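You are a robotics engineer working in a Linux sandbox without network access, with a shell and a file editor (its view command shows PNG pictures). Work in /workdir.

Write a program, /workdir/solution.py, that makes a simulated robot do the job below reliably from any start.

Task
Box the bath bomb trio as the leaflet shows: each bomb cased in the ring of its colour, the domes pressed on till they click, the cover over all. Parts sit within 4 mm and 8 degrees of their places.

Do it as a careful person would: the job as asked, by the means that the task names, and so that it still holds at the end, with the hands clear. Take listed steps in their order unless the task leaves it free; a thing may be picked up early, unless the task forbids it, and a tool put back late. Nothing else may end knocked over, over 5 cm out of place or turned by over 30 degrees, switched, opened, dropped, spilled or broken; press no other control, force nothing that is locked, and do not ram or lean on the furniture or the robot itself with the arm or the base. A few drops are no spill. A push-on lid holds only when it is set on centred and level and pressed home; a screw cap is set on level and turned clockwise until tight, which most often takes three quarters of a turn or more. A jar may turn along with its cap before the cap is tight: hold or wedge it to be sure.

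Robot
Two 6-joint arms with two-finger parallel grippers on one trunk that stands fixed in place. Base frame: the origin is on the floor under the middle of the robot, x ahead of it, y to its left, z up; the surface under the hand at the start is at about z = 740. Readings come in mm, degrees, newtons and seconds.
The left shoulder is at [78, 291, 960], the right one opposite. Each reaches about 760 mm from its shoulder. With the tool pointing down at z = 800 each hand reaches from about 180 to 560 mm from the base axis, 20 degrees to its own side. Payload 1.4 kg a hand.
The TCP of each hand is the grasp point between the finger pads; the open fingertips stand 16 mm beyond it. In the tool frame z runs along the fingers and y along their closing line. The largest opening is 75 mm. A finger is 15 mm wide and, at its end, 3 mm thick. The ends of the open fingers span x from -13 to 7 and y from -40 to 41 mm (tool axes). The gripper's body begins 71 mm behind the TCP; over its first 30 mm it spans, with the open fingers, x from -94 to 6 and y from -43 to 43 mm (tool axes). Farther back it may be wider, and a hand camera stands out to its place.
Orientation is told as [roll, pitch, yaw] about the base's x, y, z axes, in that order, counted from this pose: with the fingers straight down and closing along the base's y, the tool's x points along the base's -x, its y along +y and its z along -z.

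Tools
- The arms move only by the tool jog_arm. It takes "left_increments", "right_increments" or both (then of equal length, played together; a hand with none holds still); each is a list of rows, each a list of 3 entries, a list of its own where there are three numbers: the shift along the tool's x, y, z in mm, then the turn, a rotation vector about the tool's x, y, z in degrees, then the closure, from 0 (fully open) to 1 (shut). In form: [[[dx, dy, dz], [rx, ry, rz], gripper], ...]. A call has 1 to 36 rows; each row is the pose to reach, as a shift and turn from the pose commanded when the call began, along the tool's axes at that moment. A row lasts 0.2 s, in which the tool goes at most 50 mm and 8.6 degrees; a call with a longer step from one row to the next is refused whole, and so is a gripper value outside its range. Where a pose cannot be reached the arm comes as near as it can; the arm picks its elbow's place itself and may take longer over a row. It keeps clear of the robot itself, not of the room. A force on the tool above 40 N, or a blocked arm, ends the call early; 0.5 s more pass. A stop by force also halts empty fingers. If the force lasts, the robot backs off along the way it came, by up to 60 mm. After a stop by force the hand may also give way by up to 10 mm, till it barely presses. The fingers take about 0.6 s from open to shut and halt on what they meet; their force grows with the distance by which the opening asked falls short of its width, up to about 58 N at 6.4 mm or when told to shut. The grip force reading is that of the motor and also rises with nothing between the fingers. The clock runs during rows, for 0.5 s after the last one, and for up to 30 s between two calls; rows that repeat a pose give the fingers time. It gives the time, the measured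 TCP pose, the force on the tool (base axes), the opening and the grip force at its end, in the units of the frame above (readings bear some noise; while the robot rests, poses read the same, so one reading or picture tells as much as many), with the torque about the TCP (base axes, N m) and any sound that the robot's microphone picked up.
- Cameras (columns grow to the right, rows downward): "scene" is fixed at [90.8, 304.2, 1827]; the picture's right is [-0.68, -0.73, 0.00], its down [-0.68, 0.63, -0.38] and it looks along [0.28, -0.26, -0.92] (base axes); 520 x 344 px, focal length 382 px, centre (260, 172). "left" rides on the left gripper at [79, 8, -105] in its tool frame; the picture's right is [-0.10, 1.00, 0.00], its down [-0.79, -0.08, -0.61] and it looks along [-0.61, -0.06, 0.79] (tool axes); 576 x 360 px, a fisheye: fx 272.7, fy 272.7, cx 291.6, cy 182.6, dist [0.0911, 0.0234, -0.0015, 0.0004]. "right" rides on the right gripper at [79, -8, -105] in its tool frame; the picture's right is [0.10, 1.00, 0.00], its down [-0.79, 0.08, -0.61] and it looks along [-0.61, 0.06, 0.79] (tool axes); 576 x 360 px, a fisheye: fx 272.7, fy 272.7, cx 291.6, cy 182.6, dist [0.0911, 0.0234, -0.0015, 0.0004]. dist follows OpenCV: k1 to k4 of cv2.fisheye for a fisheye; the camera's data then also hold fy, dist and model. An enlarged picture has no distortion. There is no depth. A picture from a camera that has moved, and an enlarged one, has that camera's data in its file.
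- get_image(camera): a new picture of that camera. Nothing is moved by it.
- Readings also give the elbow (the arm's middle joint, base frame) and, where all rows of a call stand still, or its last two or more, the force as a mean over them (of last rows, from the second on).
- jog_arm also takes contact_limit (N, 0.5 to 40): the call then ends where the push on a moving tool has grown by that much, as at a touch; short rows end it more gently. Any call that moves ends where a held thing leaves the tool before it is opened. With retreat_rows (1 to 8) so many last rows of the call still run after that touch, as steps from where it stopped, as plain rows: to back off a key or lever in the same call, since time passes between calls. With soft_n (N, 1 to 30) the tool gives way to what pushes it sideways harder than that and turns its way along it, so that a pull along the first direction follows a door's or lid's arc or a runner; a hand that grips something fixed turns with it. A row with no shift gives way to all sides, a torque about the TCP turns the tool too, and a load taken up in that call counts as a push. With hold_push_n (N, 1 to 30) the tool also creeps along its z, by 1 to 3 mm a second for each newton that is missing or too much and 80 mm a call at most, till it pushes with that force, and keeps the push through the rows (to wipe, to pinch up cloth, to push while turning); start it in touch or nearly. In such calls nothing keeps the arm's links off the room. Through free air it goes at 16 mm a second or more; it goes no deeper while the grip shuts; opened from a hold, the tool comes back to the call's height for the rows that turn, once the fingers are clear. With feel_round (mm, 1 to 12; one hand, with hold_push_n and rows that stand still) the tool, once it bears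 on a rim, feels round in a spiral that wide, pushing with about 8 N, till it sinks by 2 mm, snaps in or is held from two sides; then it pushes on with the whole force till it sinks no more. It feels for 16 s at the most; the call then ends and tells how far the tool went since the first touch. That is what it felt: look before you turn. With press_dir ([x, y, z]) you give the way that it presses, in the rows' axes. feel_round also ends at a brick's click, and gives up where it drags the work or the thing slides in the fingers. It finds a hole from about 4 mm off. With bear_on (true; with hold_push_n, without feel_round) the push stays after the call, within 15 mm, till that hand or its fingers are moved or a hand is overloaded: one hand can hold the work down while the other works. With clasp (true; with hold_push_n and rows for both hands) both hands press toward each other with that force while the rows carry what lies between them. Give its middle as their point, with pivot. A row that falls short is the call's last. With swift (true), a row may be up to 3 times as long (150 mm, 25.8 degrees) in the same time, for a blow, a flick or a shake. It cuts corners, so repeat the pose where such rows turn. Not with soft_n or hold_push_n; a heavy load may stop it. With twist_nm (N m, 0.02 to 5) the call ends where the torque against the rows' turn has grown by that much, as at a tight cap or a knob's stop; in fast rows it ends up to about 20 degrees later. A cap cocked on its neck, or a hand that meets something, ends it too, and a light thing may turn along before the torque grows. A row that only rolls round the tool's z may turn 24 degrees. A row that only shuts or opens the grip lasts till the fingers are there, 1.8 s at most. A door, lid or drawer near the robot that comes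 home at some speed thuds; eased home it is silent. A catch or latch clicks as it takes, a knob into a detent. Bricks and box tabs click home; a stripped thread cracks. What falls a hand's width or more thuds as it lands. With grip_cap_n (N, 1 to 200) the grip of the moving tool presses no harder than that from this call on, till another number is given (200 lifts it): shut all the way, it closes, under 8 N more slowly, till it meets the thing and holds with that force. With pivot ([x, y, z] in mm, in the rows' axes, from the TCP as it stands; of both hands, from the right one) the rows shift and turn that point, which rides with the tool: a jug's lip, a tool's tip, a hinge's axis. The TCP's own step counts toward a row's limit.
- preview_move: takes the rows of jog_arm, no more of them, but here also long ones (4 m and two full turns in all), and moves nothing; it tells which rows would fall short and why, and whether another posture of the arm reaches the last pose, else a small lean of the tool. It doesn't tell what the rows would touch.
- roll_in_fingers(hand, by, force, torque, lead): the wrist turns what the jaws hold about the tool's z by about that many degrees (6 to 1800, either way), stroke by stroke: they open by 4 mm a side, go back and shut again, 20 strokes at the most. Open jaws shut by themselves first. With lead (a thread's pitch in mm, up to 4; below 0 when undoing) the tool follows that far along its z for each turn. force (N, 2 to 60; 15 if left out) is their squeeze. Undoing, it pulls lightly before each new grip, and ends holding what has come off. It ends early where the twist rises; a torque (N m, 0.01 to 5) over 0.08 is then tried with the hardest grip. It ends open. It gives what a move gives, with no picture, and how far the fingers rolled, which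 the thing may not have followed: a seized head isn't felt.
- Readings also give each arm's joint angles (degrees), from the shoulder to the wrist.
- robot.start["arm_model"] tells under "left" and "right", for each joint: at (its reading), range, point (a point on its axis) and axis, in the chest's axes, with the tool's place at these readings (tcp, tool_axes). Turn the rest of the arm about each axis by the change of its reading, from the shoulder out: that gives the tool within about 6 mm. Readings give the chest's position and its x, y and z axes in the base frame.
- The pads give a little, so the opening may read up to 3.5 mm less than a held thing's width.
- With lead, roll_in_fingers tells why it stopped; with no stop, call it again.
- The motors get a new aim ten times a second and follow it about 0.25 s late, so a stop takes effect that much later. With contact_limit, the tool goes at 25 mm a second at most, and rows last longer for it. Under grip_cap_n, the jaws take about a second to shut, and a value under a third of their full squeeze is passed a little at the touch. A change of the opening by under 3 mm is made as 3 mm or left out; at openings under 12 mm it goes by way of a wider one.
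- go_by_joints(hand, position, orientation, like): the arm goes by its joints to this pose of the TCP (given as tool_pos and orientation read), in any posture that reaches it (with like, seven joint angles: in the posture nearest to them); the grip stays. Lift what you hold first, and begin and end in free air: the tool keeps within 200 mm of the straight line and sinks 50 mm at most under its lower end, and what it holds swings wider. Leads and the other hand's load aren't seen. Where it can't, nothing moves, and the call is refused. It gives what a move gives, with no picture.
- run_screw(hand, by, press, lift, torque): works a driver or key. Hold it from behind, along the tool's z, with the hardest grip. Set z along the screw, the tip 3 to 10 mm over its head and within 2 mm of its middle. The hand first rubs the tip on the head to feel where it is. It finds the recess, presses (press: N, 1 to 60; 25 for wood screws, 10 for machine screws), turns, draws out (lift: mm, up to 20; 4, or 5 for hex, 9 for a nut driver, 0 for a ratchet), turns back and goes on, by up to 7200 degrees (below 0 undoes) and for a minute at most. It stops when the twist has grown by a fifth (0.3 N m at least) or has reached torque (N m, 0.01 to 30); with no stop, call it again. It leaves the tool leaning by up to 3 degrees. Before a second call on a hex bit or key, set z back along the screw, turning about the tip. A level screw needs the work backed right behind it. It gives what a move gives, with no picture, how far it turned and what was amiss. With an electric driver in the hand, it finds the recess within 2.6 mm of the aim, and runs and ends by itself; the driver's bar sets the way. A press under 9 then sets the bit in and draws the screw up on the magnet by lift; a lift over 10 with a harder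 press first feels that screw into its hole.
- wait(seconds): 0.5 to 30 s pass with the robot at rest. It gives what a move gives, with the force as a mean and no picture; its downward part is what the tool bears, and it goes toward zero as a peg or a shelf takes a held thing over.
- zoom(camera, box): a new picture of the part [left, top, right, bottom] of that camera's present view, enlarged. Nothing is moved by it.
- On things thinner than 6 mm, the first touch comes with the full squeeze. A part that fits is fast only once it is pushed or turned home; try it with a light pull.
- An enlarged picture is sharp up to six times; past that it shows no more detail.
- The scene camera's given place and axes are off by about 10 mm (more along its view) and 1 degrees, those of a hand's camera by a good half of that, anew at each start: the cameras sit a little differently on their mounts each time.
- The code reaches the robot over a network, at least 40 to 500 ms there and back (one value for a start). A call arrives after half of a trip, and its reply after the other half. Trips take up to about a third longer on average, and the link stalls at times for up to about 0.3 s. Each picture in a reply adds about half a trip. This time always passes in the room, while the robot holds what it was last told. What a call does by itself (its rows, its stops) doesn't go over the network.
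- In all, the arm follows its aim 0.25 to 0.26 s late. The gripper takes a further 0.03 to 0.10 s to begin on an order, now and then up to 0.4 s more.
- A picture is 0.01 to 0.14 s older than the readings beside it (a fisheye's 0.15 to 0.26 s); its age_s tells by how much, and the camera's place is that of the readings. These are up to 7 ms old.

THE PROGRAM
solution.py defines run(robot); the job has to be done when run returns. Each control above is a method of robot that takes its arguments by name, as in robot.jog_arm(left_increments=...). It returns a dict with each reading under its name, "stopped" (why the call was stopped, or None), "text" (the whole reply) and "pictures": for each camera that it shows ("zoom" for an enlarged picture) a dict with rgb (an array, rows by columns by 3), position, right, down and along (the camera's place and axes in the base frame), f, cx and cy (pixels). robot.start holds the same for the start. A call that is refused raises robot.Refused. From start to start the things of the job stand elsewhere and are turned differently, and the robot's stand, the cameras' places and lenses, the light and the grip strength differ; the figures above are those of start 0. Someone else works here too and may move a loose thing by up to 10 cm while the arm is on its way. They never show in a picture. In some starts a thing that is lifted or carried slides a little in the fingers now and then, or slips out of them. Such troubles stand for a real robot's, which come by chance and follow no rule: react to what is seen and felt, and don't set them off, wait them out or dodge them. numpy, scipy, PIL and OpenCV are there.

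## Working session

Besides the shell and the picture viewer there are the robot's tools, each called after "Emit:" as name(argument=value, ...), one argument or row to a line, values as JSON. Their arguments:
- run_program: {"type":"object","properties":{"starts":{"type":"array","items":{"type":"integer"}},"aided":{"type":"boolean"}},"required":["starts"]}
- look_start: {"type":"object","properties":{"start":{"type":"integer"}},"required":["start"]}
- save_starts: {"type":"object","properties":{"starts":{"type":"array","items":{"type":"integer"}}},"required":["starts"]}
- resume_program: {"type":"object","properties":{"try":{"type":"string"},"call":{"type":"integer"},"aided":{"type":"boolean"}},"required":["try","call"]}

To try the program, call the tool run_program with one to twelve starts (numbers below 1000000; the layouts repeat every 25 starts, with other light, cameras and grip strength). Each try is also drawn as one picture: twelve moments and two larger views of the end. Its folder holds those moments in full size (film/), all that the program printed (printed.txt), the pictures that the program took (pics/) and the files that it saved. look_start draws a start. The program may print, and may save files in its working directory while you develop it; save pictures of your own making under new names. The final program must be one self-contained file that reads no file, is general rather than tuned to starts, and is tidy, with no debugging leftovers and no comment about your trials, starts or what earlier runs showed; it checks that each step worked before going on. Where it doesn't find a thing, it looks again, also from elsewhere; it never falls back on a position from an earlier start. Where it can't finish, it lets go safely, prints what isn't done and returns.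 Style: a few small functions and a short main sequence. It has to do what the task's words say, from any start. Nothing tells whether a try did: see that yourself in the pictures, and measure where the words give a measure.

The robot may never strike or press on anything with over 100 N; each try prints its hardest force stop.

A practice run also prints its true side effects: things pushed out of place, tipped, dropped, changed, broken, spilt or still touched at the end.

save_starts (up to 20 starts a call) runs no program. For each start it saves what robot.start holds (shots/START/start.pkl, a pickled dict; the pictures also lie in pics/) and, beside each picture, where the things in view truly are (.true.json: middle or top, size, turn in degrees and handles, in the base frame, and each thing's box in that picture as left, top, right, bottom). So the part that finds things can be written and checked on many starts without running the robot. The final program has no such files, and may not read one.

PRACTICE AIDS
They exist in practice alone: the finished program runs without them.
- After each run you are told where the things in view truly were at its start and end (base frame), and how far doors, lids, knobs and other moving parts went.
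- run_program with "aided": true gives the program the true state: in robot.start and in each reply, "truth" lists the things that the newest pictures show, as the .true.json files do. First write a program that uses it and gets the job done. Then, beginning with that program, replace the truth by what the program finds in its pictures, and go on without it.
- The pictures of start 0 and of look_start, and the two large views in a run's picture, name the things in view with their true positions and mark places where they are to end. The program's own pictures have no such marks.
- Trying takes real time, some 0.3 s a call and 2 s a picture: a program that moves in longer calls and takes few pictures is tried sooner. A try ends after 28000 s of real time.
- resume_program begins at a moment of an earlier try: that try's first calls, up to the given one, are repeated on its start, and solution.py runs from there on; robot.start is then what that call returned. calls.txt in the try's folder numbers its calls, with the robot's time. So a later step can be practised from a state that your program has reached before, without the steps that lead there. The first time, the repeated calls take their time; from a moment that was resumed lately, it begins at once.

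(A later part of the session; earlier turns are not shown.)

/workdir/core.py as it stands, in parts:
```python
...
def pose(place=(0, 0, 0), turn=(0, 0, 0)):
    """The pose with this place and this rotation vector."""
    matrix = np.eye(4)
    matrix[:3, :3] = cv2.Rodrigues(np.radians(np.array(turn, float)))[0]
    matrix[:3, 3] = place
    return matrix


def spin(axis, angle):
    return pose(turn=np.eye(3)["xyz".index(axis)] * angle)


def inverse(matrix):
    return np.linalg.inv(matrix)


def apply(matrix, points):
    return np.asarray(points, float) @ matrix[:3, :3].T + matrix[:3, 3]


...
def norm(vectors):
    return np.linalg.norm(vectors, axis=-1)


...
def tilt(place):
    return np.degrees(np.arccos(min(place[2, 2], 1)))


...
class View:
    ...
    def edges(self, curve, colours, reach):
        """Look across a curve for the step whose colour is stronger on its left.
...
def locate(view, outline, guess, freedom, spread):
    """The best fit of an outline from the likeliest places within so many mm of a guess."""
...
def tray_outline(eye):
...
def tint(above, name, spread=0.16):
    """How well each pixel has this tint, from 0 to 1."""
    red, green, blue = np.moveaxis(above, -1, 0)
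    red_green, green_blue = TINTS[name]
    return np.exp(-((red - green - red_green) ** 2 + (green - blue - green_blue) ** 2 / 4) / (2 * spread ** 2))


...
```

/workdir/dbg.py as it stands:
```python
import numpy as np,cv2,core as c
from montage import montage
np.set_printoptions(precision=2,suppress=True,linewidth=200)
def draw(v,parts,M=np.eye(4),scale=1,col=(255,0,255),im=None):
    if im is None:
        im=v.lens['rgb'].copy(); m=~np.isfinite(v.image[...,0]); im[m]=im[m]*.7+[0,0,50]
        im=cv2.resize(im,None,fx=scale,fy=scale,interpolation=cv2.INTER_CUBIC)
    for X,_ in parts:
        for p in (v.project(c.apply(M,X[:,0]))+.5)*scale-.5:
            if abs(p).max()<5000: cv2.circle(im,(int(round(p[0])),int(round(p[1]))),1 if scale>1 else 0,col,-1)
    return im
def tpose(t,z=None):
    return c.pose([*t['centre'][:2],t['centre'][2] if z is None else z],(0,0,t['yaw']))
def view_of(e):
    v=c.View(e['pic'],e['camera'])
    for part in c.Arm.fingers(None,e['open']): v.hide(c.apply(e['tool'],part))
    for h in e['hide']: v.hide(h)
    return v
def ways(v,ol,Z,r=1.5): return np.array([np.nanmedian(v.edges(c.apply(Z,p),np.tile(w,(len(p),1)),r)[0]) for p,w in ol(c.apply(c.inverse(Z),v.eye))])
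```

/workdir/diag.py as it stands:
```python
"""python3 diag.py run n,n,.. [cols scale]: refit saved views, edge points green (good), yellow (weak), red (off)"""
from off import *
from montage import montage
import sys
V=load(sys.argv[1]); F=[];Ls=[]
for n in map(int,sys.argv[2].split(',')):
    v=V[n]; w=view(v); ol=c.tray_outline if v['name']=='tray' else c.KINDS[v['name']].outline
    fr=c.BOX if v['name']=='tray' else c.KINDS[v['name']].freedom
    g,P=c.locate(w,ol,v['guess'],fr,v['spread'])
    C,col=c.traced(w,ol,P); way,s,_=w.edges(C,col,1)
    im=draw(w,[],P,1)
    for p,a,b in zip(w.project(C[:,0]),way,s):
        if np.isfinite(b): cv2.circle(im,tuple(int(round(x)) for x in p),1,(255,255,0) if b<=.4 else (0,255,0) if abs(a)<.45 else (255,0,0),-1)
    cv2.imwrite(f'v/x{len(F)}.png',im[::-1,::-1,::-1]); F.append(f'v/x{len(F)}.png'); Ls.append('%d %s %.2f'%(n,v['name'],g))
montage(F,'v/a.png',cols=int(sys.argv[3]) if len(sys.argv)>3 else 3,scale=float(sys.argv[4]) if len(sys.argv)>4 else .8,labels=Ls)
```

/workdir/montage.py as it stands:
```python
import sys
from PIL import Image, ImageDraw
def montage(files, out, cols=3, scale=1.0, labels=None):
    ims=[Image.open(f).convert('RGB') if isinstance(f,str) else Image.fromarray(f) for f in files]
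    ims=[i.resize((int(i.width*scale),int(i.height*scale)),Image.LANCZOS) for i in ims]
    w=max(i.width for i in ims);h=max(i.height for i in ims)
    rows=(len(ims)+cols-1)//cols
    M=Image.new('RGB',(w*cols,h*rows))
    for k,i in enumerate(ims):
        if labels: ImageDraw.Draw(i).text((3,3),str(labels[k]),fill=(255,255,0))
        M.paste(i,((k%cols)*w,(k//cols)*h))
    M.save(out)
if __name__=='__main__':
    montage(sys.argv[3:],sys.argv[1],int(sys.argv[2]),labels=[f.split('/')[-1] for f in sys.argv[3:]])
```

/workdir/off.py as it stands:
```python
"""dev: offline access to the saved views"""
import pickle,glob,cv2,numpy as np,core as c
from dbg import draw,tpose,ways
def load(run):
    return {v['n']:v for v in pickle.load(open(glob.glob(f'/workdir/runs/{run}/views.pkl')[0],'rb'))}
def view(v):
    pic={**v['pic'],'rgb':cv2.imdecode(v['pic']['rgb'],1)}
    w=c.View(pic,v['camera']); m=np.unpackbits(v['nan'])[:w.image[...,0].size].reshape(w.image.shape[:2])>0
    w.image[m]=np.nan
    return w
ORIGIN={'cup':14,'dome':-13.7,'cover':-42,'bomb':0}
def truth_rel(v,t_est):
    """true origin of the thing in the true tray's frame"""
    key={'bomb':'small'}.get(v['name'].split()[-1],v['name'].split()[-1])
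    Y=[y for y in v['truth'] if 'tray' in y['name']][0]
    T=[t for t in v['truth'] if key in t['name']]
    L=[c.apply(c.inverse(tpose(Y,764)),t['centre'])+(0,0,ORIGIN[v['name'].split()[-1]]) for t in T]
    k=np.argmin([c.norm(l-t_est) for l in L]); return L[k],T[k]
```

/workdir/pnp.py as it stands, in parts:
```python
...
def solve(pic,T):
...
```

View /workdir/v/a.png

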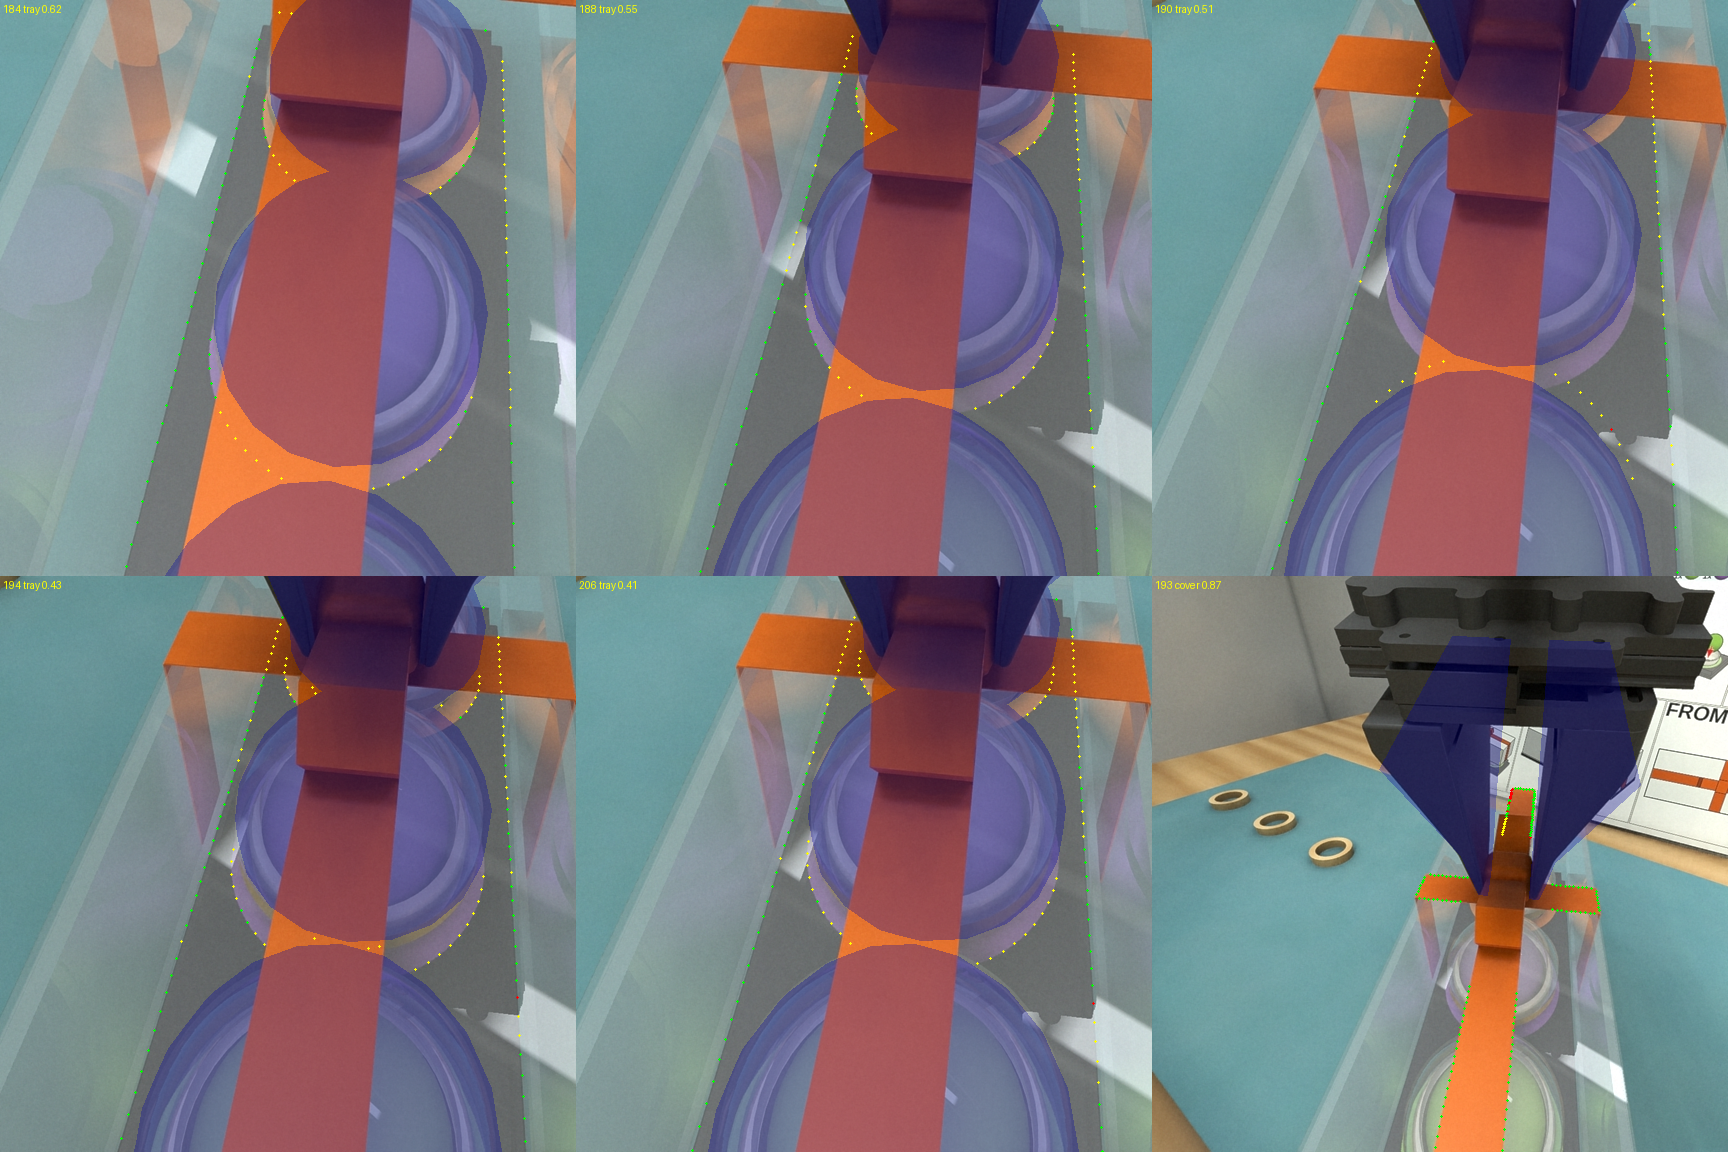

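```bash
cd /workdir; cat > t20.py <<'E'
from off import *
import sys
def ol(gain):
    return lambda e:[(C,k*gain) for C,k in c.tray_outline(e)]
for run in sys.argv[1:]:
    V=load(run)
    for n,v in V.items():
        if v['name']=='tray' and n-1 in V and V[n-1]['name']=='cover' and V[n-1]['who']=='measure':
            w=view(v); cov=V[n-1]['P']
            m=cv2.dilate(np.uint8(c.tint(np.log(w.image),'ribbon',.2)>.2),np.ones((7,7)))>0; w.image[m]=np.nan
            Y=[y for y in v['truth'] if 'tray' in y['name']][0]; T=[y for y in v['truth'] if 'cover' in y['name']][0]
            tr=c.apply(c.inverse(tpose(Y,764)),T['centre'])-(0,0,42)
            o='%s %d h%d t%d cov%.2f'%(run[-2:],n,tr[2]+12,T['tilt'],V[n-1]['g'])
            for g,P in ((v['g'],v['P']),c.locate(w,ol(2.5),v['guess'],c.BOX,9),c.fit(w,ol(2.5),v['guess'],(2,2,2,.5,.5,.5),(3,2,1.5,1,1))):
                rel=c.inverse(P)@cov; mid=c.apply(rel,(0,0,42))-(0,0,42)
                o+=' | %.2f %s'%(g,(mid-tr).round(1))
            print(o)
E
python3 t20.py 023_start0 023_start12 2>&1 | grep -v Warn
```

```text
t0 184 h79 t1 cov0.82 | 0.62 [-1.2  0.1 -4.6] | 1.00 [-1.2  0.  -4.6] | 1.00 [-1.2 -0.  -4.6]
t0 186 h63 t0 cov0.80 | 0.57 [-0.8  0.2 -4.8] | 1.00 [-0.8  0.2 -4.8] | 1.00 [-0.8  0.1 -4.8]
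t0 188 h33 t0 cov0.84 | 0.55 [-0.5  0.  -4.5] | 0.95 [-0.5  0.1 -4.5] | 0.95 [-0.5  0.  -4.5]
t0 190 h18 t0 cov0.91 | 0.51 [11.6 -0.1 -3.8] | 0.96 [-0.3  0.3 -3.8] | 0.96 [-0.3  0.2 -3.8]
t0 192 h19 t2 cov0.84 | 0.46 [-0.8 -0.8 -3.9] | 0.89 [-0.8 -0.8 -4. ] | 0.89 [-0.8 -0.8 -3.9]
t0 194 h18 t1 cov0.87 | 0.43 [-1.2 -0.4 -3.9] | 0.97 [-1.2 -0.4 -3.9] | 0.97 [-1.2 -0.4 -3.9]
t0 200 h77 t1 cov0.84 | 0.64 [-0.4 -0.1 -4.3] | 0.97 [-0.4 -0.2 -4.3] | 0.97 [-0.4 -0.3 -4.3]
t0 202 h62 t0 cov0.81 | 0.62 [-0.8 -0.6 -4.1] | 0.99 [-0.8 -0.6 -4.1] | 0.99 [-0.8 -0.7 -4.1]
t0 204 h32 t0 cov0.84 | 0.51 [-1.  -0.  -4.7] | 0.92 [-1.  -0.  -4.7] | 0.92 [-1.  -0.  -4.6]
t0 206 h17 t1 cov0.88 | 0.41 [-0.9 -0.3 -4.1] | 0.96 [-1.  -0.3 -4.1] | 0.95 [-0.9 -0.4 -4.1]
t0 213 h75 t1 cov0.87 | 0.67 [-1.   0.3 -3.6] | 0.99 [-1.   0.3 -3.6] | 0.99 [-1.   0.2 -3.6]
t0 215 h61 t0 cov0.83 | 0.74 [-0.5  0.4 -4.1] | 1.00 [-0.5  0.3 -4.1] | 1.00 [-0.5  0.3 -4.1]
t0 217 h32 t0 cov0.82 | 0.62 [-0.5  0.1 -3.7] | 0.96 [-0.5  0.1 -3.7] | 0.96 [-0.5  0.1 -3.7]
t0 219 h18 t1 cov0.85 | 0.53 [-1.1 -0.2 -4.3] | 0.97 [-1.1 -0.2 -4.3] | 0.97 [-1.1 -0.2 -4.3]
t0 221 h18 t0 cov0.83 | 0.64 [10.4 -1.1 -3.4] | 0.98 [-1.2  0.  -3.5] | 0.98 [-1.2  0.  -3.5]
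t0 223 h20 t2 cov0.82 | 0.58 [-0.3 -0.2 -4.1] | 0.88 [-0.2 -0.2 -4.2] | 0.88 [-0.2 -0.2 -4.2]
t0 225 h19 t0 cov0.82 | 0.44 [-0.5 -0.1 -3.3] | 0.92 [-0.4 -0.3 -3.7] | 0.93 [-0.4 -0.3 -3.9]
t0 233 h73 t0 cov0.91 | 0.64 [-0.6 -0.2 -3.9] | 0.98 [-0.5 -0.4 -3.8] | 0.98 [-0.5 -0.6 -3.8]
t0 235 h64 t0 cov0.92 | 0.60 [-0.1  0.4 -3.9] | 1.00 [-0.2  0.5 -3.9] | 1.00 [-0.1  0.3 -3.8]
t0 237 h32 t0 cov0.90 | 0.47 [-0.  -0.2 -3.6] | 0.94 [-0.  -0.2 -3.6] | 0.94 [-0.  -0.2 -3.6]
t0 239 h17 t0 cov0.92 | 0.57 [-0.4 -0.4 -4.1] | 0.97 [-0.4 -0.4 -4. ] | 0.97 [-0.4 -0.4 -4. ]
t0 241 h18 t0 cov0.90 | 0.41 [ 0.8 -0.1 -0.8] | 0.84 [ 0.7 -0.1 -0.8] | 0.85 [ 0.7  0.3 -0.9]
t0 248 h76 t0 cov0.90 | 0.64 [-0.3 -0.  -4.3] | 0.99 [-0.3 -0.1 -4.3] | 0.99 [-0.3 -0.1 -4.2]
t0 250 h63 t0 cov0.90 | 0.66 [-0.4  0.2 -4.6] | 0.99 [-0.4  0.1 -4.6] | 0.99 [-0.4  0.1 -4.6]
t0 252 h32 t0 cov0.89 | 0.56 [ 9.8 -1.8 -4. ] | 0.96 [-0.3 -0.4 -4.2] | 0.96 [-0.3 -0.4 -4.2]
t0 254 h17 t1 cov0.90 | 0.46 [-0.1 -0.1 -4. ] | 0.86 [-0.2 -0.1 -4. ] | 0.86 [-0.2 -0.1 -4. ]
t0 256 h17 t2 cov0.89 | 0.41 [14.9  1.4 -0.5] | 0.78 [ 1.6 -0.6 -0. ] | 0.77 [ 2.   0.3 -0.2]
t0 263 h78 t0 cov0.90 | 0.61 [-0.5 -0.5 -4.3] | 0.98 [-0.5 -0.5 -4.2] | 0.98 [-0.5 -0.6 -4.2]
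t0 265 h63 t0 cov0.87 | 0.68 [-0.5  0.2 -4.3] | 0.99 [-0.5  0.2 -4.3] | 0.99 [-0.5  0.1 -4.3]
t0 267 h33 t0 cov0.83 | 0.58 [-0.5 -0.5 -4.1] | 0.95 [-0.5 -0.5 -4.1] | 0.95 [-0.5 -0.5 -4.1]
t0 269 h18 t0 cov0.85 | 0.52 [-1.1 -0.3 -4.5] | 0.97 [-1.1 -0.3 -4.5] | 0.97 [-1.1 -0.3 -4.5]
t0 271 h18 t0 cov0.86 | 0.46 [12.8 -0.5 -1. ] | 0.86 [ 0.4 -0.8 -1. ] | 0.82 [ 0.4 -0.5 -1.1]
t0 273 h19 t2 cov0.91 | 0.51 [12.5 -0.5  0.2] | 0.80 [-0.3 -0.3  0.2] | 0.75 [ 0.3  0.3 -0. ]
t0 275 h15 t1 cov0.90 | 0.56 [20.3  0.8 -0.1] | 0.73 [ 0.5 -0.6  0.1] | 0.69 [ 8.5  0.7 -0.1]
t0 277 h11 t1 cov0.86 | 0.51 [24.   0.4 -0.4] | 0.87 [17.9  1.2 -0.5] | 0.78 [13.6  0.8 -0.5]
t0 279 h12 t0 cov0.87 | 0.50 [ 9.   3.1 -3.9] | 0.82 [-0.5  0.3 -3.2] | 0.80 [15.9 -0.4 -2.9]
t0 281 h19 t0 cov0.87 | 0.63 [ 0.   0.4 -4.3] | 0.88 [ 0.   0.4 -4.3] | 0.80 [14.3  0.5 -4.2]
t0 283 h18 t1 cov0.88 | 0.55 [24.7  1.  -2.8] | 0.85 [ 1.2  0.3 -2.7] | 0.74 [ 9.4  0.7 -2.7]
t0 285 h13 t1 cov0.88 | 0.30 [13.3 -0.3 -0.6] | 0.73 [13.4 -0.3 -0.5] | 0.71 [20.9 -0.7 -3.8]
t0 292 h75 t0 cov0.91 | 0.45 [29.1 -3.2 -4.2] | 0.84 [27.6 -0.3 -4.5] | 0.75 [19.6 -0.3 -4.5]
12 260 h73 t2 cov0.84 | 0.82 [ 0.2  4.4 -6.2] | 0.74 [-0.   4.3 -6. ] | 0.70 [-0.1  4.2 -6. ]
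12 262 h59 t2 cov0.84 | 0.82 [-0.8  4.7 -5.8] | 1.00 [-0.9  4.6 -5.7] | 1.00 [-0.9  4.6 -5.7]
12 264 h37 t1 cov0.86 | 0.64 [-1.1  4.4 -5.7] | 0.91 [-1.2  4.2 -5.7] | 0.92 [-1.2  4.2 -5.7]
12 266 h17 t2 cov0.85 | 0.61 [-0.8  2.7 -5. ] | 0.94 [-0.8  3.1 -5.1] | 0.97 [-0.8  2.7 -4.9]
12 268 h19 t1 cov0.86 | 0.55 [-0.5  3.2 -5.5] | 0.97 [-0.5  3.3 -5.6] | 0.97 [-0.5  3.2 -5.5]
12 270 h19 t1 cov0.86 | 0.54 [-0.6  3.1 -5.1] | 0.98 [-0.6  3.2 -5.1] | 0.97 [-0.6  3.  -5.1]
12 272 h20 t1 cov0.86 | 0.53 [-0.7  3.3 -5.8] | 0.96 [-0.7  3.4 -5.9] | 0.96 [-0.7  3.3 -5.8]
12 274 h14 t1 cov0.85 | 0.57 [-0.8  3.4 -5.7] | 0.95 [-0.8  3.5 -5.7] | 0.95 [-0.8  3.2 -5.6]
12 276 h0 t0 cov0.89 | 0.37 [ 0.1 -0.1 -4.2] | 0.92 [ 0.1 -0.1 -4.3] | 0.92 [ 0.1 -0.1 -4.3]
12 284 h75 t1 cov0.84 | 0.74 [ 0.2  3.3 -6.3] | 1.00 [ 0.3  3.2 -6.3] | 1.00 [ 0.3  3.2 -6.3]
12 286 h58 t2 cov0.84 | 0.71 [ 0.1  3.  -6.1] | 0.98 [ 0.1  2.2 -5.9] | 0.98 [ 0.2  2.1 -5.8]
12 288 h31 t1 cov0.87 | 0.71 [ 0.3  2.8 -5.9] | 0.95 [ 0.3  2.6 -5.9] | 0.99 [ 0.3  2.4 -5.8]
12 290 h17 t1 cov0.87 | 0.70 [ 0.2  2.6 -5.8] | 0.95 [ 0.2  2.6 -5.8] | 0.95 [ 0.2  2.5 -5.8]
12 292 h18 t1 cov0.88 | 0.67 [ 0.5  2.7 -5. ] | 0.98 [ 0.5  2.5 -4.9] | 0.98 [ 0.5  2.5 -4.9]
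12 294 h17 t1 cov0.88 | 0.69 [-0.1  1.9 -5. ] | 0.97 [-0.1  1.8 -4.9] | 0.97 [-0.1  1.8 -4.9]
12 296 h16 t1 cov0.88 | 0.69 [-0.1  1.8 -5.2] | 0.95 [-0.1  1.8 -5.2] | 0.95 [-0.1  1.7 -5.2]
12 298 h14 t1 cov0.87 | 0.71 [-0.1  1.8 -5.2] | 0.96 [-0.1  1.8 -5.2] | 0.96 [-0.1  1.8 -5.2]
12 300 h0 t0 cov0.97 | 0.58 [-0.3  0.2 -4.1] | 0.92 [-0.3  0.5 -4.4] | 0.92 [-0.3  0.5 -4.3]
12 307 h81 t0 cov0.85 | 0.70 [ 0.1  3.3 -6.1] | 0.90 [ 0.2  3.6 -6.1] | 0.88 [ 0.4  3.7 -5.8]
12 309 h60 t2 cov0.84 | 0.70 [-0.2  3.6 -5.8] | 1.00 [-0.1  3.6 -5.8] | 1.00 [-0.1  3.6 -5.8]
12 311 h33 t1 cov0.84 | 0.70 [-0.   2.6 -5.3] | 1.00 [-0.1  2.1 -5.1] | 1.00 [-0.1  2.2 -5.2]
12 313 h19 t1 cov0.85 | 0.70 [ 0.6  2.7 -5.5] | 0.96 [ 0.6  2.7 -5.5] | 0.95 [ 0.6  2.6 -5.5]
12 315 h19 t1 cov0.87 | 0.62 [ 1.   2.7 -4.9] | 0.99 [ 1.   2.7 -4.9] | 0.99 [ 1.   2.8 -4.9]
12 317 h19 t0 cov0.87 | 0.66 [ 0.5  2.5 -5.1] | 1.00 [ 0.5  2.4 -5.1] | 1.00 [ 0.5  2.5 -5.1]
12 319 h13 t0 cov0.87 | 0.66 [ 0.6  2.1 -5.6] | 0.96 [ 0.6  2.1 -5.6] | 0.96 [ 0.6  2.  -5.5]
12 321 h0 t0 cov0.95 | 0.44 [-0.2 -0.3 -4. ] | 0.93 [-0.2 -0.3 -4. ] | 0.93 [-0.2 -0.2 -4. ]
12 328 h78 t1 cov0.75 | 0.41 [-11.    1.9 -12.3] | 0.76 [-3.6 -0.4  3.1] | 0.68 [-0.8  0.6 -4.6]
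12 336 h87 t1 cov0.85 | 0.66 [ 0.2  2.8 -6.5] | 1.00 [ 0.1  3.  -6.7] | 1.00 [ 0.3  3.1 -6.6]
12 338 h59 t2 cov0.85 | 0.72 [ 0.3  2.7 -5.7] | 1.00 [ 0.2  2.2 -5.5] | 1.00 [ 0.2  2.2 -5.5]
12 340 h29 t1 cov0.88 | 0.68 [ 0.7  2.  -5.6] | 1.00 [ 0.7  1.7 -5.4] | 0.96 [ 0.7  1.8 -5.5]
12 342 h16 t1 cov0.88 | 0.70 [ 0.5  2.2 -5.4] | 0.95 [ 0.5  2.2 -5.4] | 0.95 [ 0.5  2.2 -5.4]
12 344 h15 t0 cov0.88 | 0.70 [ 0.3  2.5 -5.3] | 0.99 [ 0.3  2.3 -5.2] | 0.97 [ 0.3  2.4 -5.3]
12 346 h15 t0 cov0.88 | 0.68 [ 0.4  2.3 -5.6] | 1.00 [ 0.4  2.1 -5.4] | 0.99 [ 0.4  2.2 -5.5]
12 348 h18 t1 cov0.87 | 0.67 [-0.   2.3 -5.2] | 0.96 [-0.   2.2 -5.1] | 0.96 [-0.   2.3 -5.2]
12 350 h13 t0 cov0.88 | 0.70 [ 0.6  1.9 -5.6] | 0.96 [ 0.6  1.9 -5.6] | 0.96 [ 0.6  1.9 -5.6]
12 352 h0 t0 cov0.96 | 0.62 [-0.4 -0.7 -4. ] | 0.92 [-0.3 -0.3 -4.4] | 0.92 [-0.3 -0.3 -4.4]
12 360 h72 t2 cov0.73 | 0.71 [ -6.1   4.1 -19.2] | 0.70 [-2.2 -0.3 -1.4] | 0.66 [-1.8  0.7 -4.5]
12 362 h78 t3 cov0.73 | 0.52 [ -3.9   6.7 -30.3] | 0.62 [-1.7 -0.4  0.5] | 0.42 [ -1.8   2.6 -10.4]
12 364 h53 t4 cov0.74 | 0.72 [-14.7   6.3 -26.2] | 0.68 [  0.7  -3.8 -14.2] | 0.58 [ -2.7   5.  -18.1]
12 366 h39 t5 cov0.74 | 0.31 [-10.1   3.7 -12.2] | 0.73 [-11.9   0.4 -10.3] | 0.38 [ -6.1   5.7 -22. ]
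12 375 h99 t1 cov0.85 | 0.18 [ -4.4  -1.7 -16.9] | 0.24 [ -4.7  -0.8 -17.1] | 0.14 [ -4.9   6.3 -21.8]
```

```bash
cd /workdir; cut -c1-140 runs/023_start12/log.txt | grep -v settle | sed -n '/BOX cover/,$p' | grep -v read_tray | sed -n '1,62p'; python3 diag.py 023_start12 259,273,275,299,327,359 3 0.9
```

```text
1064 BOX cover purple call 718 cpu 57
1064 
1064  PLAN r r536 lean40 swing-4 c5.3 w71 -> r r590 lean40 swing-33 c5.7 w71 
1073    255 meas_cover 0.93 (595.9 -249.4 741.6|-0.1 0.1|-90.3) d(-2.8 1.0 -5.0)  T(594, -245, 788) t0 y-90
1075    256 meas_cover 0.85 (597.5 -248.6 740.9|-0.3 0.0|-90.0) d(-0.8 1.6 -0.7)  T(594, -245, 788) t0 y-90
1090    257 meas_cover 0.84 (597.8 -248.7 741.1|-0.5 -0.0|-89.7) d(0.1 0.2 0.1)  T(594, -245, 788) t0 y-90
1094    258 meas_cover 0.84 (595.6 -248.4 766.3|0.1 0.1|-89.9) d(-0.8 0.1 -0.1) op71.3 T(592, -245, 813) t1 y-90
1103    259 meas_cover 0.84 (546.4 28.2 819.4|0.8 0.9|-89.8) d(-0.0 2.9 -0.9) op71.3 T(542, 34, 867) t2 y-90 rel(4.0 -7.0)
1106    261 meas_cover 0.84 (545.8 29.3 804.9|0.4 1.1|-89.4) d(-0.4 0.1 -0.0) op71.3 T(542, 34, 853) t2 y-90 rel(4.0 -7.0)
1108    263 meas_cover 0.86 (545.4 30.0 782.7|0.1 0.8|-89.6) d(-0.2 -0.6 0.2) op71.3 T(542, 34, 831) t1 y-90 rel(4.0 -7.0)
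1111    265 meas_cover 0.85 (544.4 27.7 763.6|0.3 1.4|-90.3) d(0.3 -2.0 0.5) op71.3 T(542, 34, 811) t2 y-91 rel(4.0 -7.0)
1123    267 meas_cover 0.86 (549.0 30.9 765.3|-0.6 0.9|-89.8) d(-0.2 1.2 -0.3) op71.3 T(546, 37, 813) t1 y-90 rel(1.0 -3.0)
1129    269 meas_cover 0.86 (548.8 32.6 765.6|-0.5 0.6|-89.8) d(-0.1 -0.2 0.0) op71.3 T(546, 38, 813) t1 y-90 rel(0.0 -3.0)
1135    271 meas_cover 0.86 (549.2 32.4 765.8|-0.5 0.6|-89.8) d(0.0 0.2 -0.0) op71.3 T(546, 38, 814) t1 y-90 rel(0.0 -3.0)
1135   over [0.4 0.5 2.2 0.1]
1138   sunk [-1.4 -0.4 -3.5  0.3]
1138   ENTER cover True
1138    273 meas_cover 0.85 (547.3 31.4 760.5|-0.1 0.8|-89.7) d(0.0 -0.1 0.1) op71.3 T(545, 37, 808) t1 y-90 rel(1.0 -4.0)
1141   release at (-0.1 3.2 -8.2|-0.2 -1.7)
1146    275 meas_cover 0.89 (550.0 31.6 747.7|0.2 0.2|-90.0) d(0.1 -2.4 -8.0)  T(550, 38, 794) t0 y-90 rel(0.0 1.0)
1146  TROUBLE the tray isn't seen where it was
1149 
1149  PLAN l r558 lean25 swing28 c3.6 w71 -> l r557 lean25 swing28 c2.9 w71 
1162    277 meas_cover 0.98 (547.4 29.6 747.8|0.4 -0.4|-89.8) d(2.0 -2.6 0.1)  T(550, 38, 794) t0 y-90 rel(0.0 1.0)
1164    278 meas_cover 0.92 (548.6 29.4 747.9|0.1 -0.4|-89.9) d(0.1 1.2 0.1)  T(550, 38, 794) t0 y-90 rel(0.0 1.0)
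1171    279 meas_cover 0.87 (550.8 28.9 746.4|-0.6 -0.2|-90.2) d(0.6 2.2 -1.4)  T(550, 38, 794) t0 y-90 rel(0.0 1.0)
1181    280 meas_cover 0.88 (550.5 29.0 746.5|-0.5 -0.3|-90.1) d(-0.1 -0.3 0.0)  T(550, 38, 794) t0 y-90 rel(0.0 1.0)
1185    281 meas_cover 0.88 (550.7 29.3 746.5|-0.5 -0.2|-90.0) d(-0.3 0.2 0.1)  T(550, 38, 794) t0 y-90 rel(0.0 1.0)
1191    282 meas_cover 0.88 (546.1 31.2 770.5|0.3 -0.8|-89.9) d(0.1 -0.4 0.1) op71.3 T(546, 39, 817) t1 y-90 rel(-1.0 -3.0)
1194    283 meas_cover 0.84 (548.1 32.0 821.2|0.6 -0.5|-89.6) d(-0.0 1.2 -0.9) op71.3 T(546, 40, 869) t1 y-90 rel(-2.0 -3.0)
1197    285 meas_cover 0.84 (542.4 33.5 804.8|1.5 -1.1|-89.5) d(-0.1 -0.7 0.3) op71.3 T(543, 42, 852) t2 y-89 rel(-4.0 -6.0)
1200    287 meas_cover 0.87 (543.5 33.6 777.1|-0.4 -1.0|-89.9) d(0.1 -0.1 0.6) op71.3 T(542, 41, 825) t1 y-90 rel(-3.0 -7.0)
1203    289 meas_cover 0.87 (543.7 33.8 763.1|0.3 -0.9|-89.6) d(0.2 -0.0 0.0) op71.3 T(542, 40, 811) t1 y-89 rel(-2.0 -7.0)
1214    291 meas_cover 0.88 (549.3 31.4 764.7|-0.8 -0.7|-89.5) d(-0.2 -0.0 0.0) op71.3 T(547, 39, 812) t1 y-89 rel(-1.0 -2.0)
1226    293 meas_cover 0.88 (548.3 31.2 763.9|-0.6 -0.6|-89.7) d(0.0 -0.1 0.0) op71.3 T(547, 38, 811) t1 y-90 rel(0.0 -2.0)
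1237    295 meas_cover 0.88 (547.8 32.2 762.9|-0.4 -0.4|-89.7) d(0.0 -0.3 0.1) op71.3 T(546, 38, 810) t1 y-90 rel(0.0 -3.0)
1249   over [ 1.3  0.3  0.5 -0.1]
1251   sunk [-0.2  1.3 -3.7 -0. ]
1251   ENTER cover True
1251    297 meas_cover 0.87 (548.7 33.2 760.4|-0.7 -0.7|-89.7) d(-0.0 -0.2 0.1) op71.3 T(547, 39, 808) t1 y-89 rel(-1.0 -2.0)
1254   release at (-0.5 0.3 -9.2|0.4 -0.7)
1259    299 meas_cover 0.97 (548.4 32.4 747.4|0.8 -0.2|-90.1) d(-0.1 -0.9 -7.4)  T(549, 38, 794) t0 y-90 rel(0.0 0.0)
1259  SEAT cover (-0.2 -0.2 -4.1|-0.1 0.5|-0.4) False
1259  TROUBLE the cover doesn't sit right
1261 
1261  PLAN l r557 lean30 swing28 c4.3 w71 -> l r557 lean30 swing28 c5.6 w71 
1264    301 meas_cover 0.97 (548.6 31.3 747.6|0.7 -0.1|-90.1) d(0.6 -0.1 -0.3)  T(549, 38, 794) t0 y-90 rel(0.0 0.0)
1266    302 meas_cover 0.90 (551.5 30.5 746.4|-0.4 0.2|-90.6) d(0.7 2.9 -1.2)  T(549, 38, 794) t0 y-90 rel(0.0 0.0)
1275    303 meas_cover 0.87 (553.1 30.1 746.1|-0.4 0.3|-90.5) d(0.4 1.5 -0.3)  T(550, 38, 794) t0 y-90 rel(0.0 1.0)
1279    304 meas_cover 0.88 (552.8 29.9 746.0|-0.3 0.2|-90.6) d(0.3 -0.2 -0.1)  T(550, 38, 794) t0 y-90 rel(0.0 1.0)
1283    305 meas_cover 0.86 (549.9 31.1 769.7|0.5 -0.4|-90.1) d(0.1 -0.5 -0.0) op71.3 T(548, 39, 817) t1 y-90 rel(-1.0 -1.0)
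1285    306 meas_cover 0.85 (550.0 30.9 826.8|-0.4 0.3|-89.8) d(0.2 1.2 -0.5) op71.3 T(546, 39, 875) t0 y-89 rel(-1.0 -3.0)
1288    308 meas_cover 0.84 (546.3 32.1 806.3|1.3 -0.8|-89.4) d(-0.0 -0.2 0.0) op71.3 T(543, 38, 854) t2 y-89 rel(0.0 -6.0)
1292    310 meas_cover 0.84 (544.3 33.3 779.7|1.1 -0.6|-89.6) d(-0.2 -0.8 0.4) op71.3 T(542, 39, 827) t1 y-89 rel(-1.0 -7.0)
1295    312 meas_cover 0.85 (545.4 34.8 765.5|0.4 -0.7|-89.9) d(0.1 -0.4 0.2) op71.3 T(543, 41, 813) t1 y-90 rel(-3.0 -6.0)
1303    314 meas_cover 0.87 (550.5 30.9 765.8|-0.8 0.0|-89.9) d(0.3 0.3 -0.1) op71.3 T(547, 39, 813) t1 y-89 rel(-1.0 -2.0)
1305    316 meas_cover 0.87 (549.9 30.6 765.8|-0.7 0.0|-89.8) d(-0.2 0.0 -0.0) op71.3 T(547, 38, 813) t0 y-89 rel(0.0 -2.0)
1305   over [ 1.  -0.7  1.9 -0.1]
1308   sunk [-1.4  0.  -4.8 -0.2]
1308   ENTER cover True
1308    318 meas_cover 0.87 (547.8 31.4 759.5|-0.6 -0.2|-89.9) d(0.0 0.3 0.3) op71.3 T(546, 39, 807) t0 y-89 rel(-1.0 -3.0)
1311   release at (1.1 1.0 -6.3|-0.1 -0.7)
```

View /workdir/v/a.png

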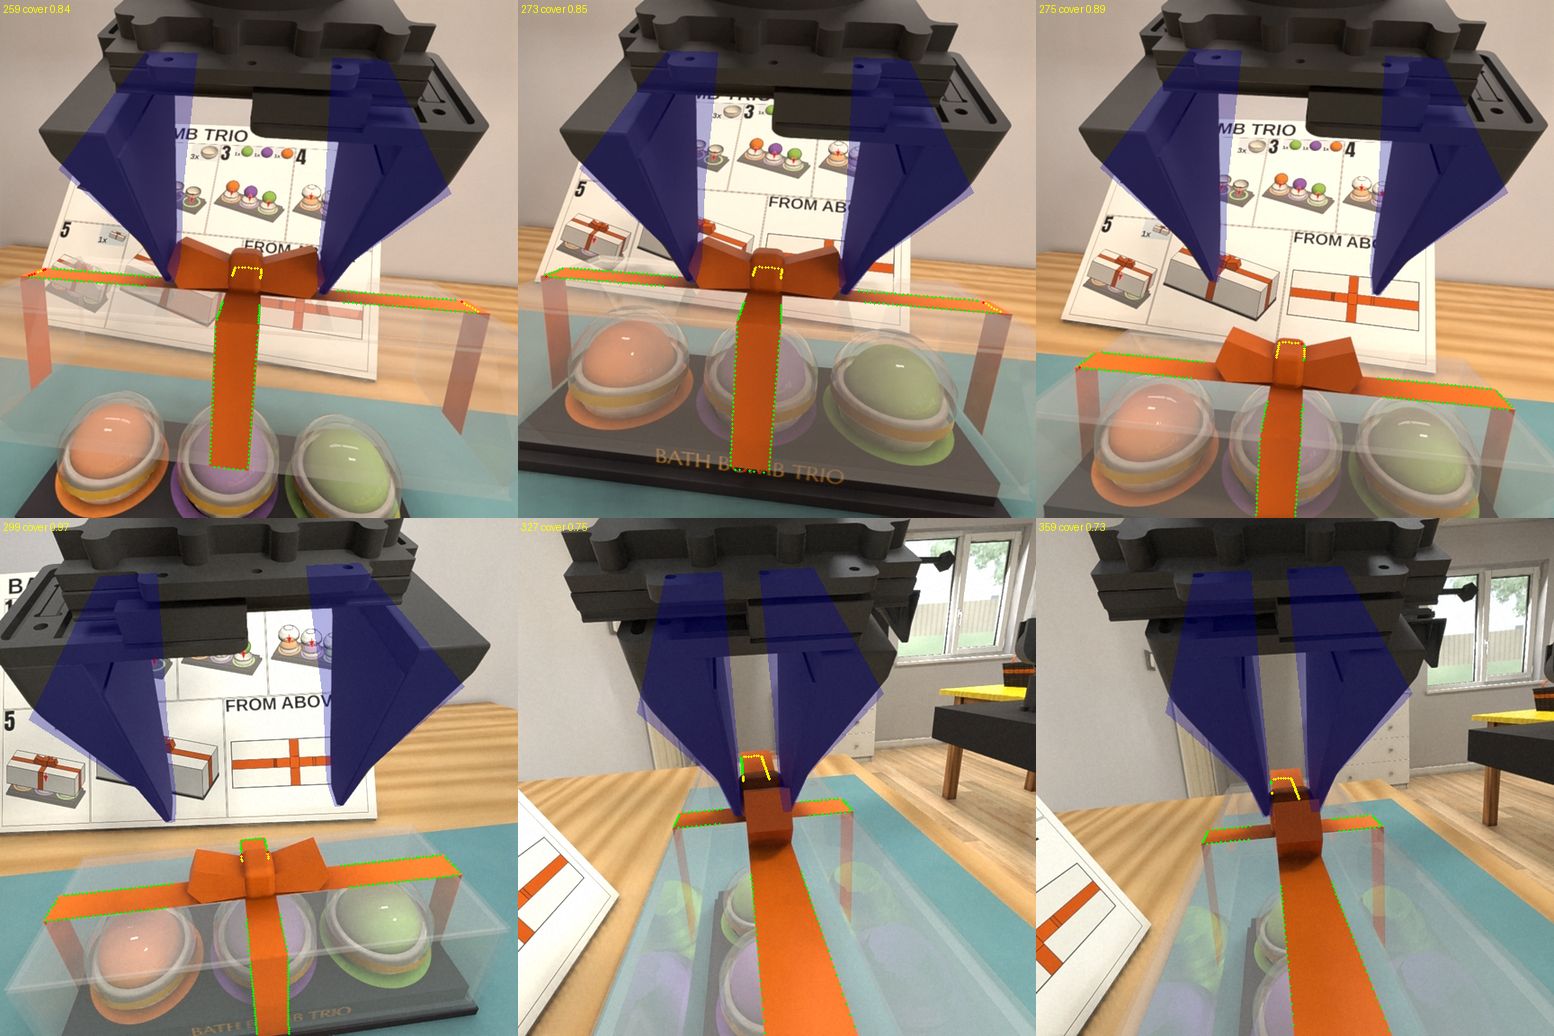

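```bash
cd /workdir; cat > t21.py <<'E'
from off import *
from scipy.optimize import least_squares
import sys
def tol(e): return [(C,k*2.5) for C,k in c.tray_outline(e)]
def model(p,eye):
    w,h,L,D,z0,w2=p; edges=[]
    for turn,end,first,hw in ((0,L,45,w),(180,L,45,w),(90,D,18,w2),(270,D,18,w2)):
        co=[(first,-hw,h),(end,-hw,h),(end,hw,h),(first,hw,h)]
        if c.apply(c.spin('z',-turn),eye)[0]>(108 if first==45 else 40)+15: co[2:2]=[(end,-hw,z0),(end,hw,z0)]
        for a,b in zip(co,co[1:]):
            a,b=np.array(a),np.array(b); n=7 if a[1]!=b[1] else 28 if a[2]!=b[2] or first==45 else 10
            X=a+(b-a)*np.linspace(.12,.88,n)[:,None]; edges.append(c.apply(c.spin('z',turn),np.stack([X,X+(b-a)/c.norm(b-a)],1)))
    return np.concatenate(edges)
D=[]
for run in sys.argv[1:]:
    V=load(run)
    for n,v in V.items():
        if v['name']=='tray' and n-1 in V and V[n-1]['name']=='cover' and V[n-1]['who']=='measure' and V[n-1]['g']>.8 and n not in (277,279,285,292,375):
            w=view(v); m=cv2.dilate(np.uint8(c.tint(np.log(w.image),'ribbon',.2)>.2),np.ones((7,7)))>0; w.image[m]=np.nan
            g,tray=c.locate(w,tol,v['guess'],c.BOX,9)
            if g<.9: continue
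            Y=[y for y in v['truth'] if 'tray' in y['name']][0]; T=[y for y in v['truth'] if 'cover' in y['name']][0]
            mid=c.apply(tray,c.apply(c.inverse(tpose(Y,764)),T['centre']))
            P=V[n-1]['P'].copy(); P[:3,3]=mid; P=P@c.pose((0,0,-42))
            D.append([n,view(V[n-1]),P,mid,T['tilt']])
print(len(D))
p=np.array([8,62,108,40,0,8.]); X=np.zeros((len(D),6))
def place(d,x): return c.pose(d[3]+x[:3],x[3:])@c.pose(-d[3])@d[2]
for reach in (4,3,2,1.5,1,1,1):
    rows=[];b=[];W=[]
    for k,d in enumerate(D):
        P=place(d,X[k]); e=c.apply(c.inverse(P),d[1].eye); C=c.apply(P,model(p,e))
        way,s,pull=d[1].edges(C,np.tile(c.RIBBON,(len(C),1)),reach)
        A=np.zeros((len(C),6+6*len(D)))
        for i in range(6): A[:,i]=((c.apply(P,model(p+np.eye(6)[i]*.01,e))-C)[:,0]*pull).sum(1)/.01
        A[:,6+6*k:12+6*k]=np.c_[pull,np.radians(np.cross(C[:,0]-d[3],pull))]
        rows.append(A); b.append(way); W.append(np.nan_to_num(s).clip(0,1)*(np.nan_to_num(s)>.4))
    A,b,W=map(np.concatenate,(rows,b,W)); prior=np.r_[np.full(6,1e-3),np.tile([1/.5**2]*3+[1/2**2]*3,len(D))]; x0=np.r_[np.zeros(6),X.ravel()]; x=0*x0
    for sl in reach*np.array([1,.5,.3,.2]):
        w=W/(1+((b-A@x)/sl)**2)**2/sl**2/10; x=np.linalg.solve(A.T*w@A+np.diag(prior),A.T*w@b-prior*x0)
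    p+=x[:6]; X+=x[6:].reshape(-1,6); print(p,np.median(abs(b[W>0])).round(2),X[:,:3].std(0))
print([(d[4],round(c.tilt(place(d,x)),1)) for d,x in zip(D,X)][::2])
E
python3 t21.py 023_start0 023_start12 2>&1 | grep -v Warn
```

```text
59
[  7.86  62.1  107.76  40.01  -1.13   7.8 ] 0.26 [0.1  0.13 0.17]
[  7.85  62.11 107.77  39.99  -1.16   7.81] 0.09 [0.12 0.15 0.19]
[  7.86  62.1  107.79  39.97  -1.16   7.81] 0.08 [0.13 0.18 0.21]
[  7.87  62.09 107.79  39.96  -1.16   7.81] 0.07 [0.14 0.19 0.23]
[  7.89  62.09 107.8   39.96  -1.15   7.81] 0.07 [0.15 0.2  0.24]
[  7.89  62.09 107.8   39.96  -1.15   7.81] 0.06 [0.15 0.2  0.24]
[  7.89  62.09 107.8   39.96  -1.15   7.81] 0.06 [0.15 0.2  0.24]
[(1, np.float64(0.3)), (0, np.float64(0.6)), (1, np.float64(1.5)), (0, np.float64(1.5)), (1, np.float64(1.0)), (0, np.float64(0.5)), (1, np.float64(0.8)), (0, np.float64(0.2)), (0, np.float64(0.3)), (0, np.float64(0.6)), (0, np.float64(0.4)), (0, np.float64(0.6)), (0, np.float64(0.4)), (2, np.float64(1.5)), (2, np.float64(1.7)), (1, np.float64(0.9)), (1, np.float64(1.1)), (1, np.float64(1.1)), (1, np.float64(1.1)), (1, np.float64(0.8)), (1, np.float64(0.9)), (0, np.float64(0.3)), (1, np.float64(1.5)), (1, np.float64(0.5)), (0, np.float64(0.5)), (1, np.float64(1.8)), (1, np.float64(1.1)), (0, np.float64(0.4)), (1, np.float64(0.4)), (0, np.float64(0.6))]
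```

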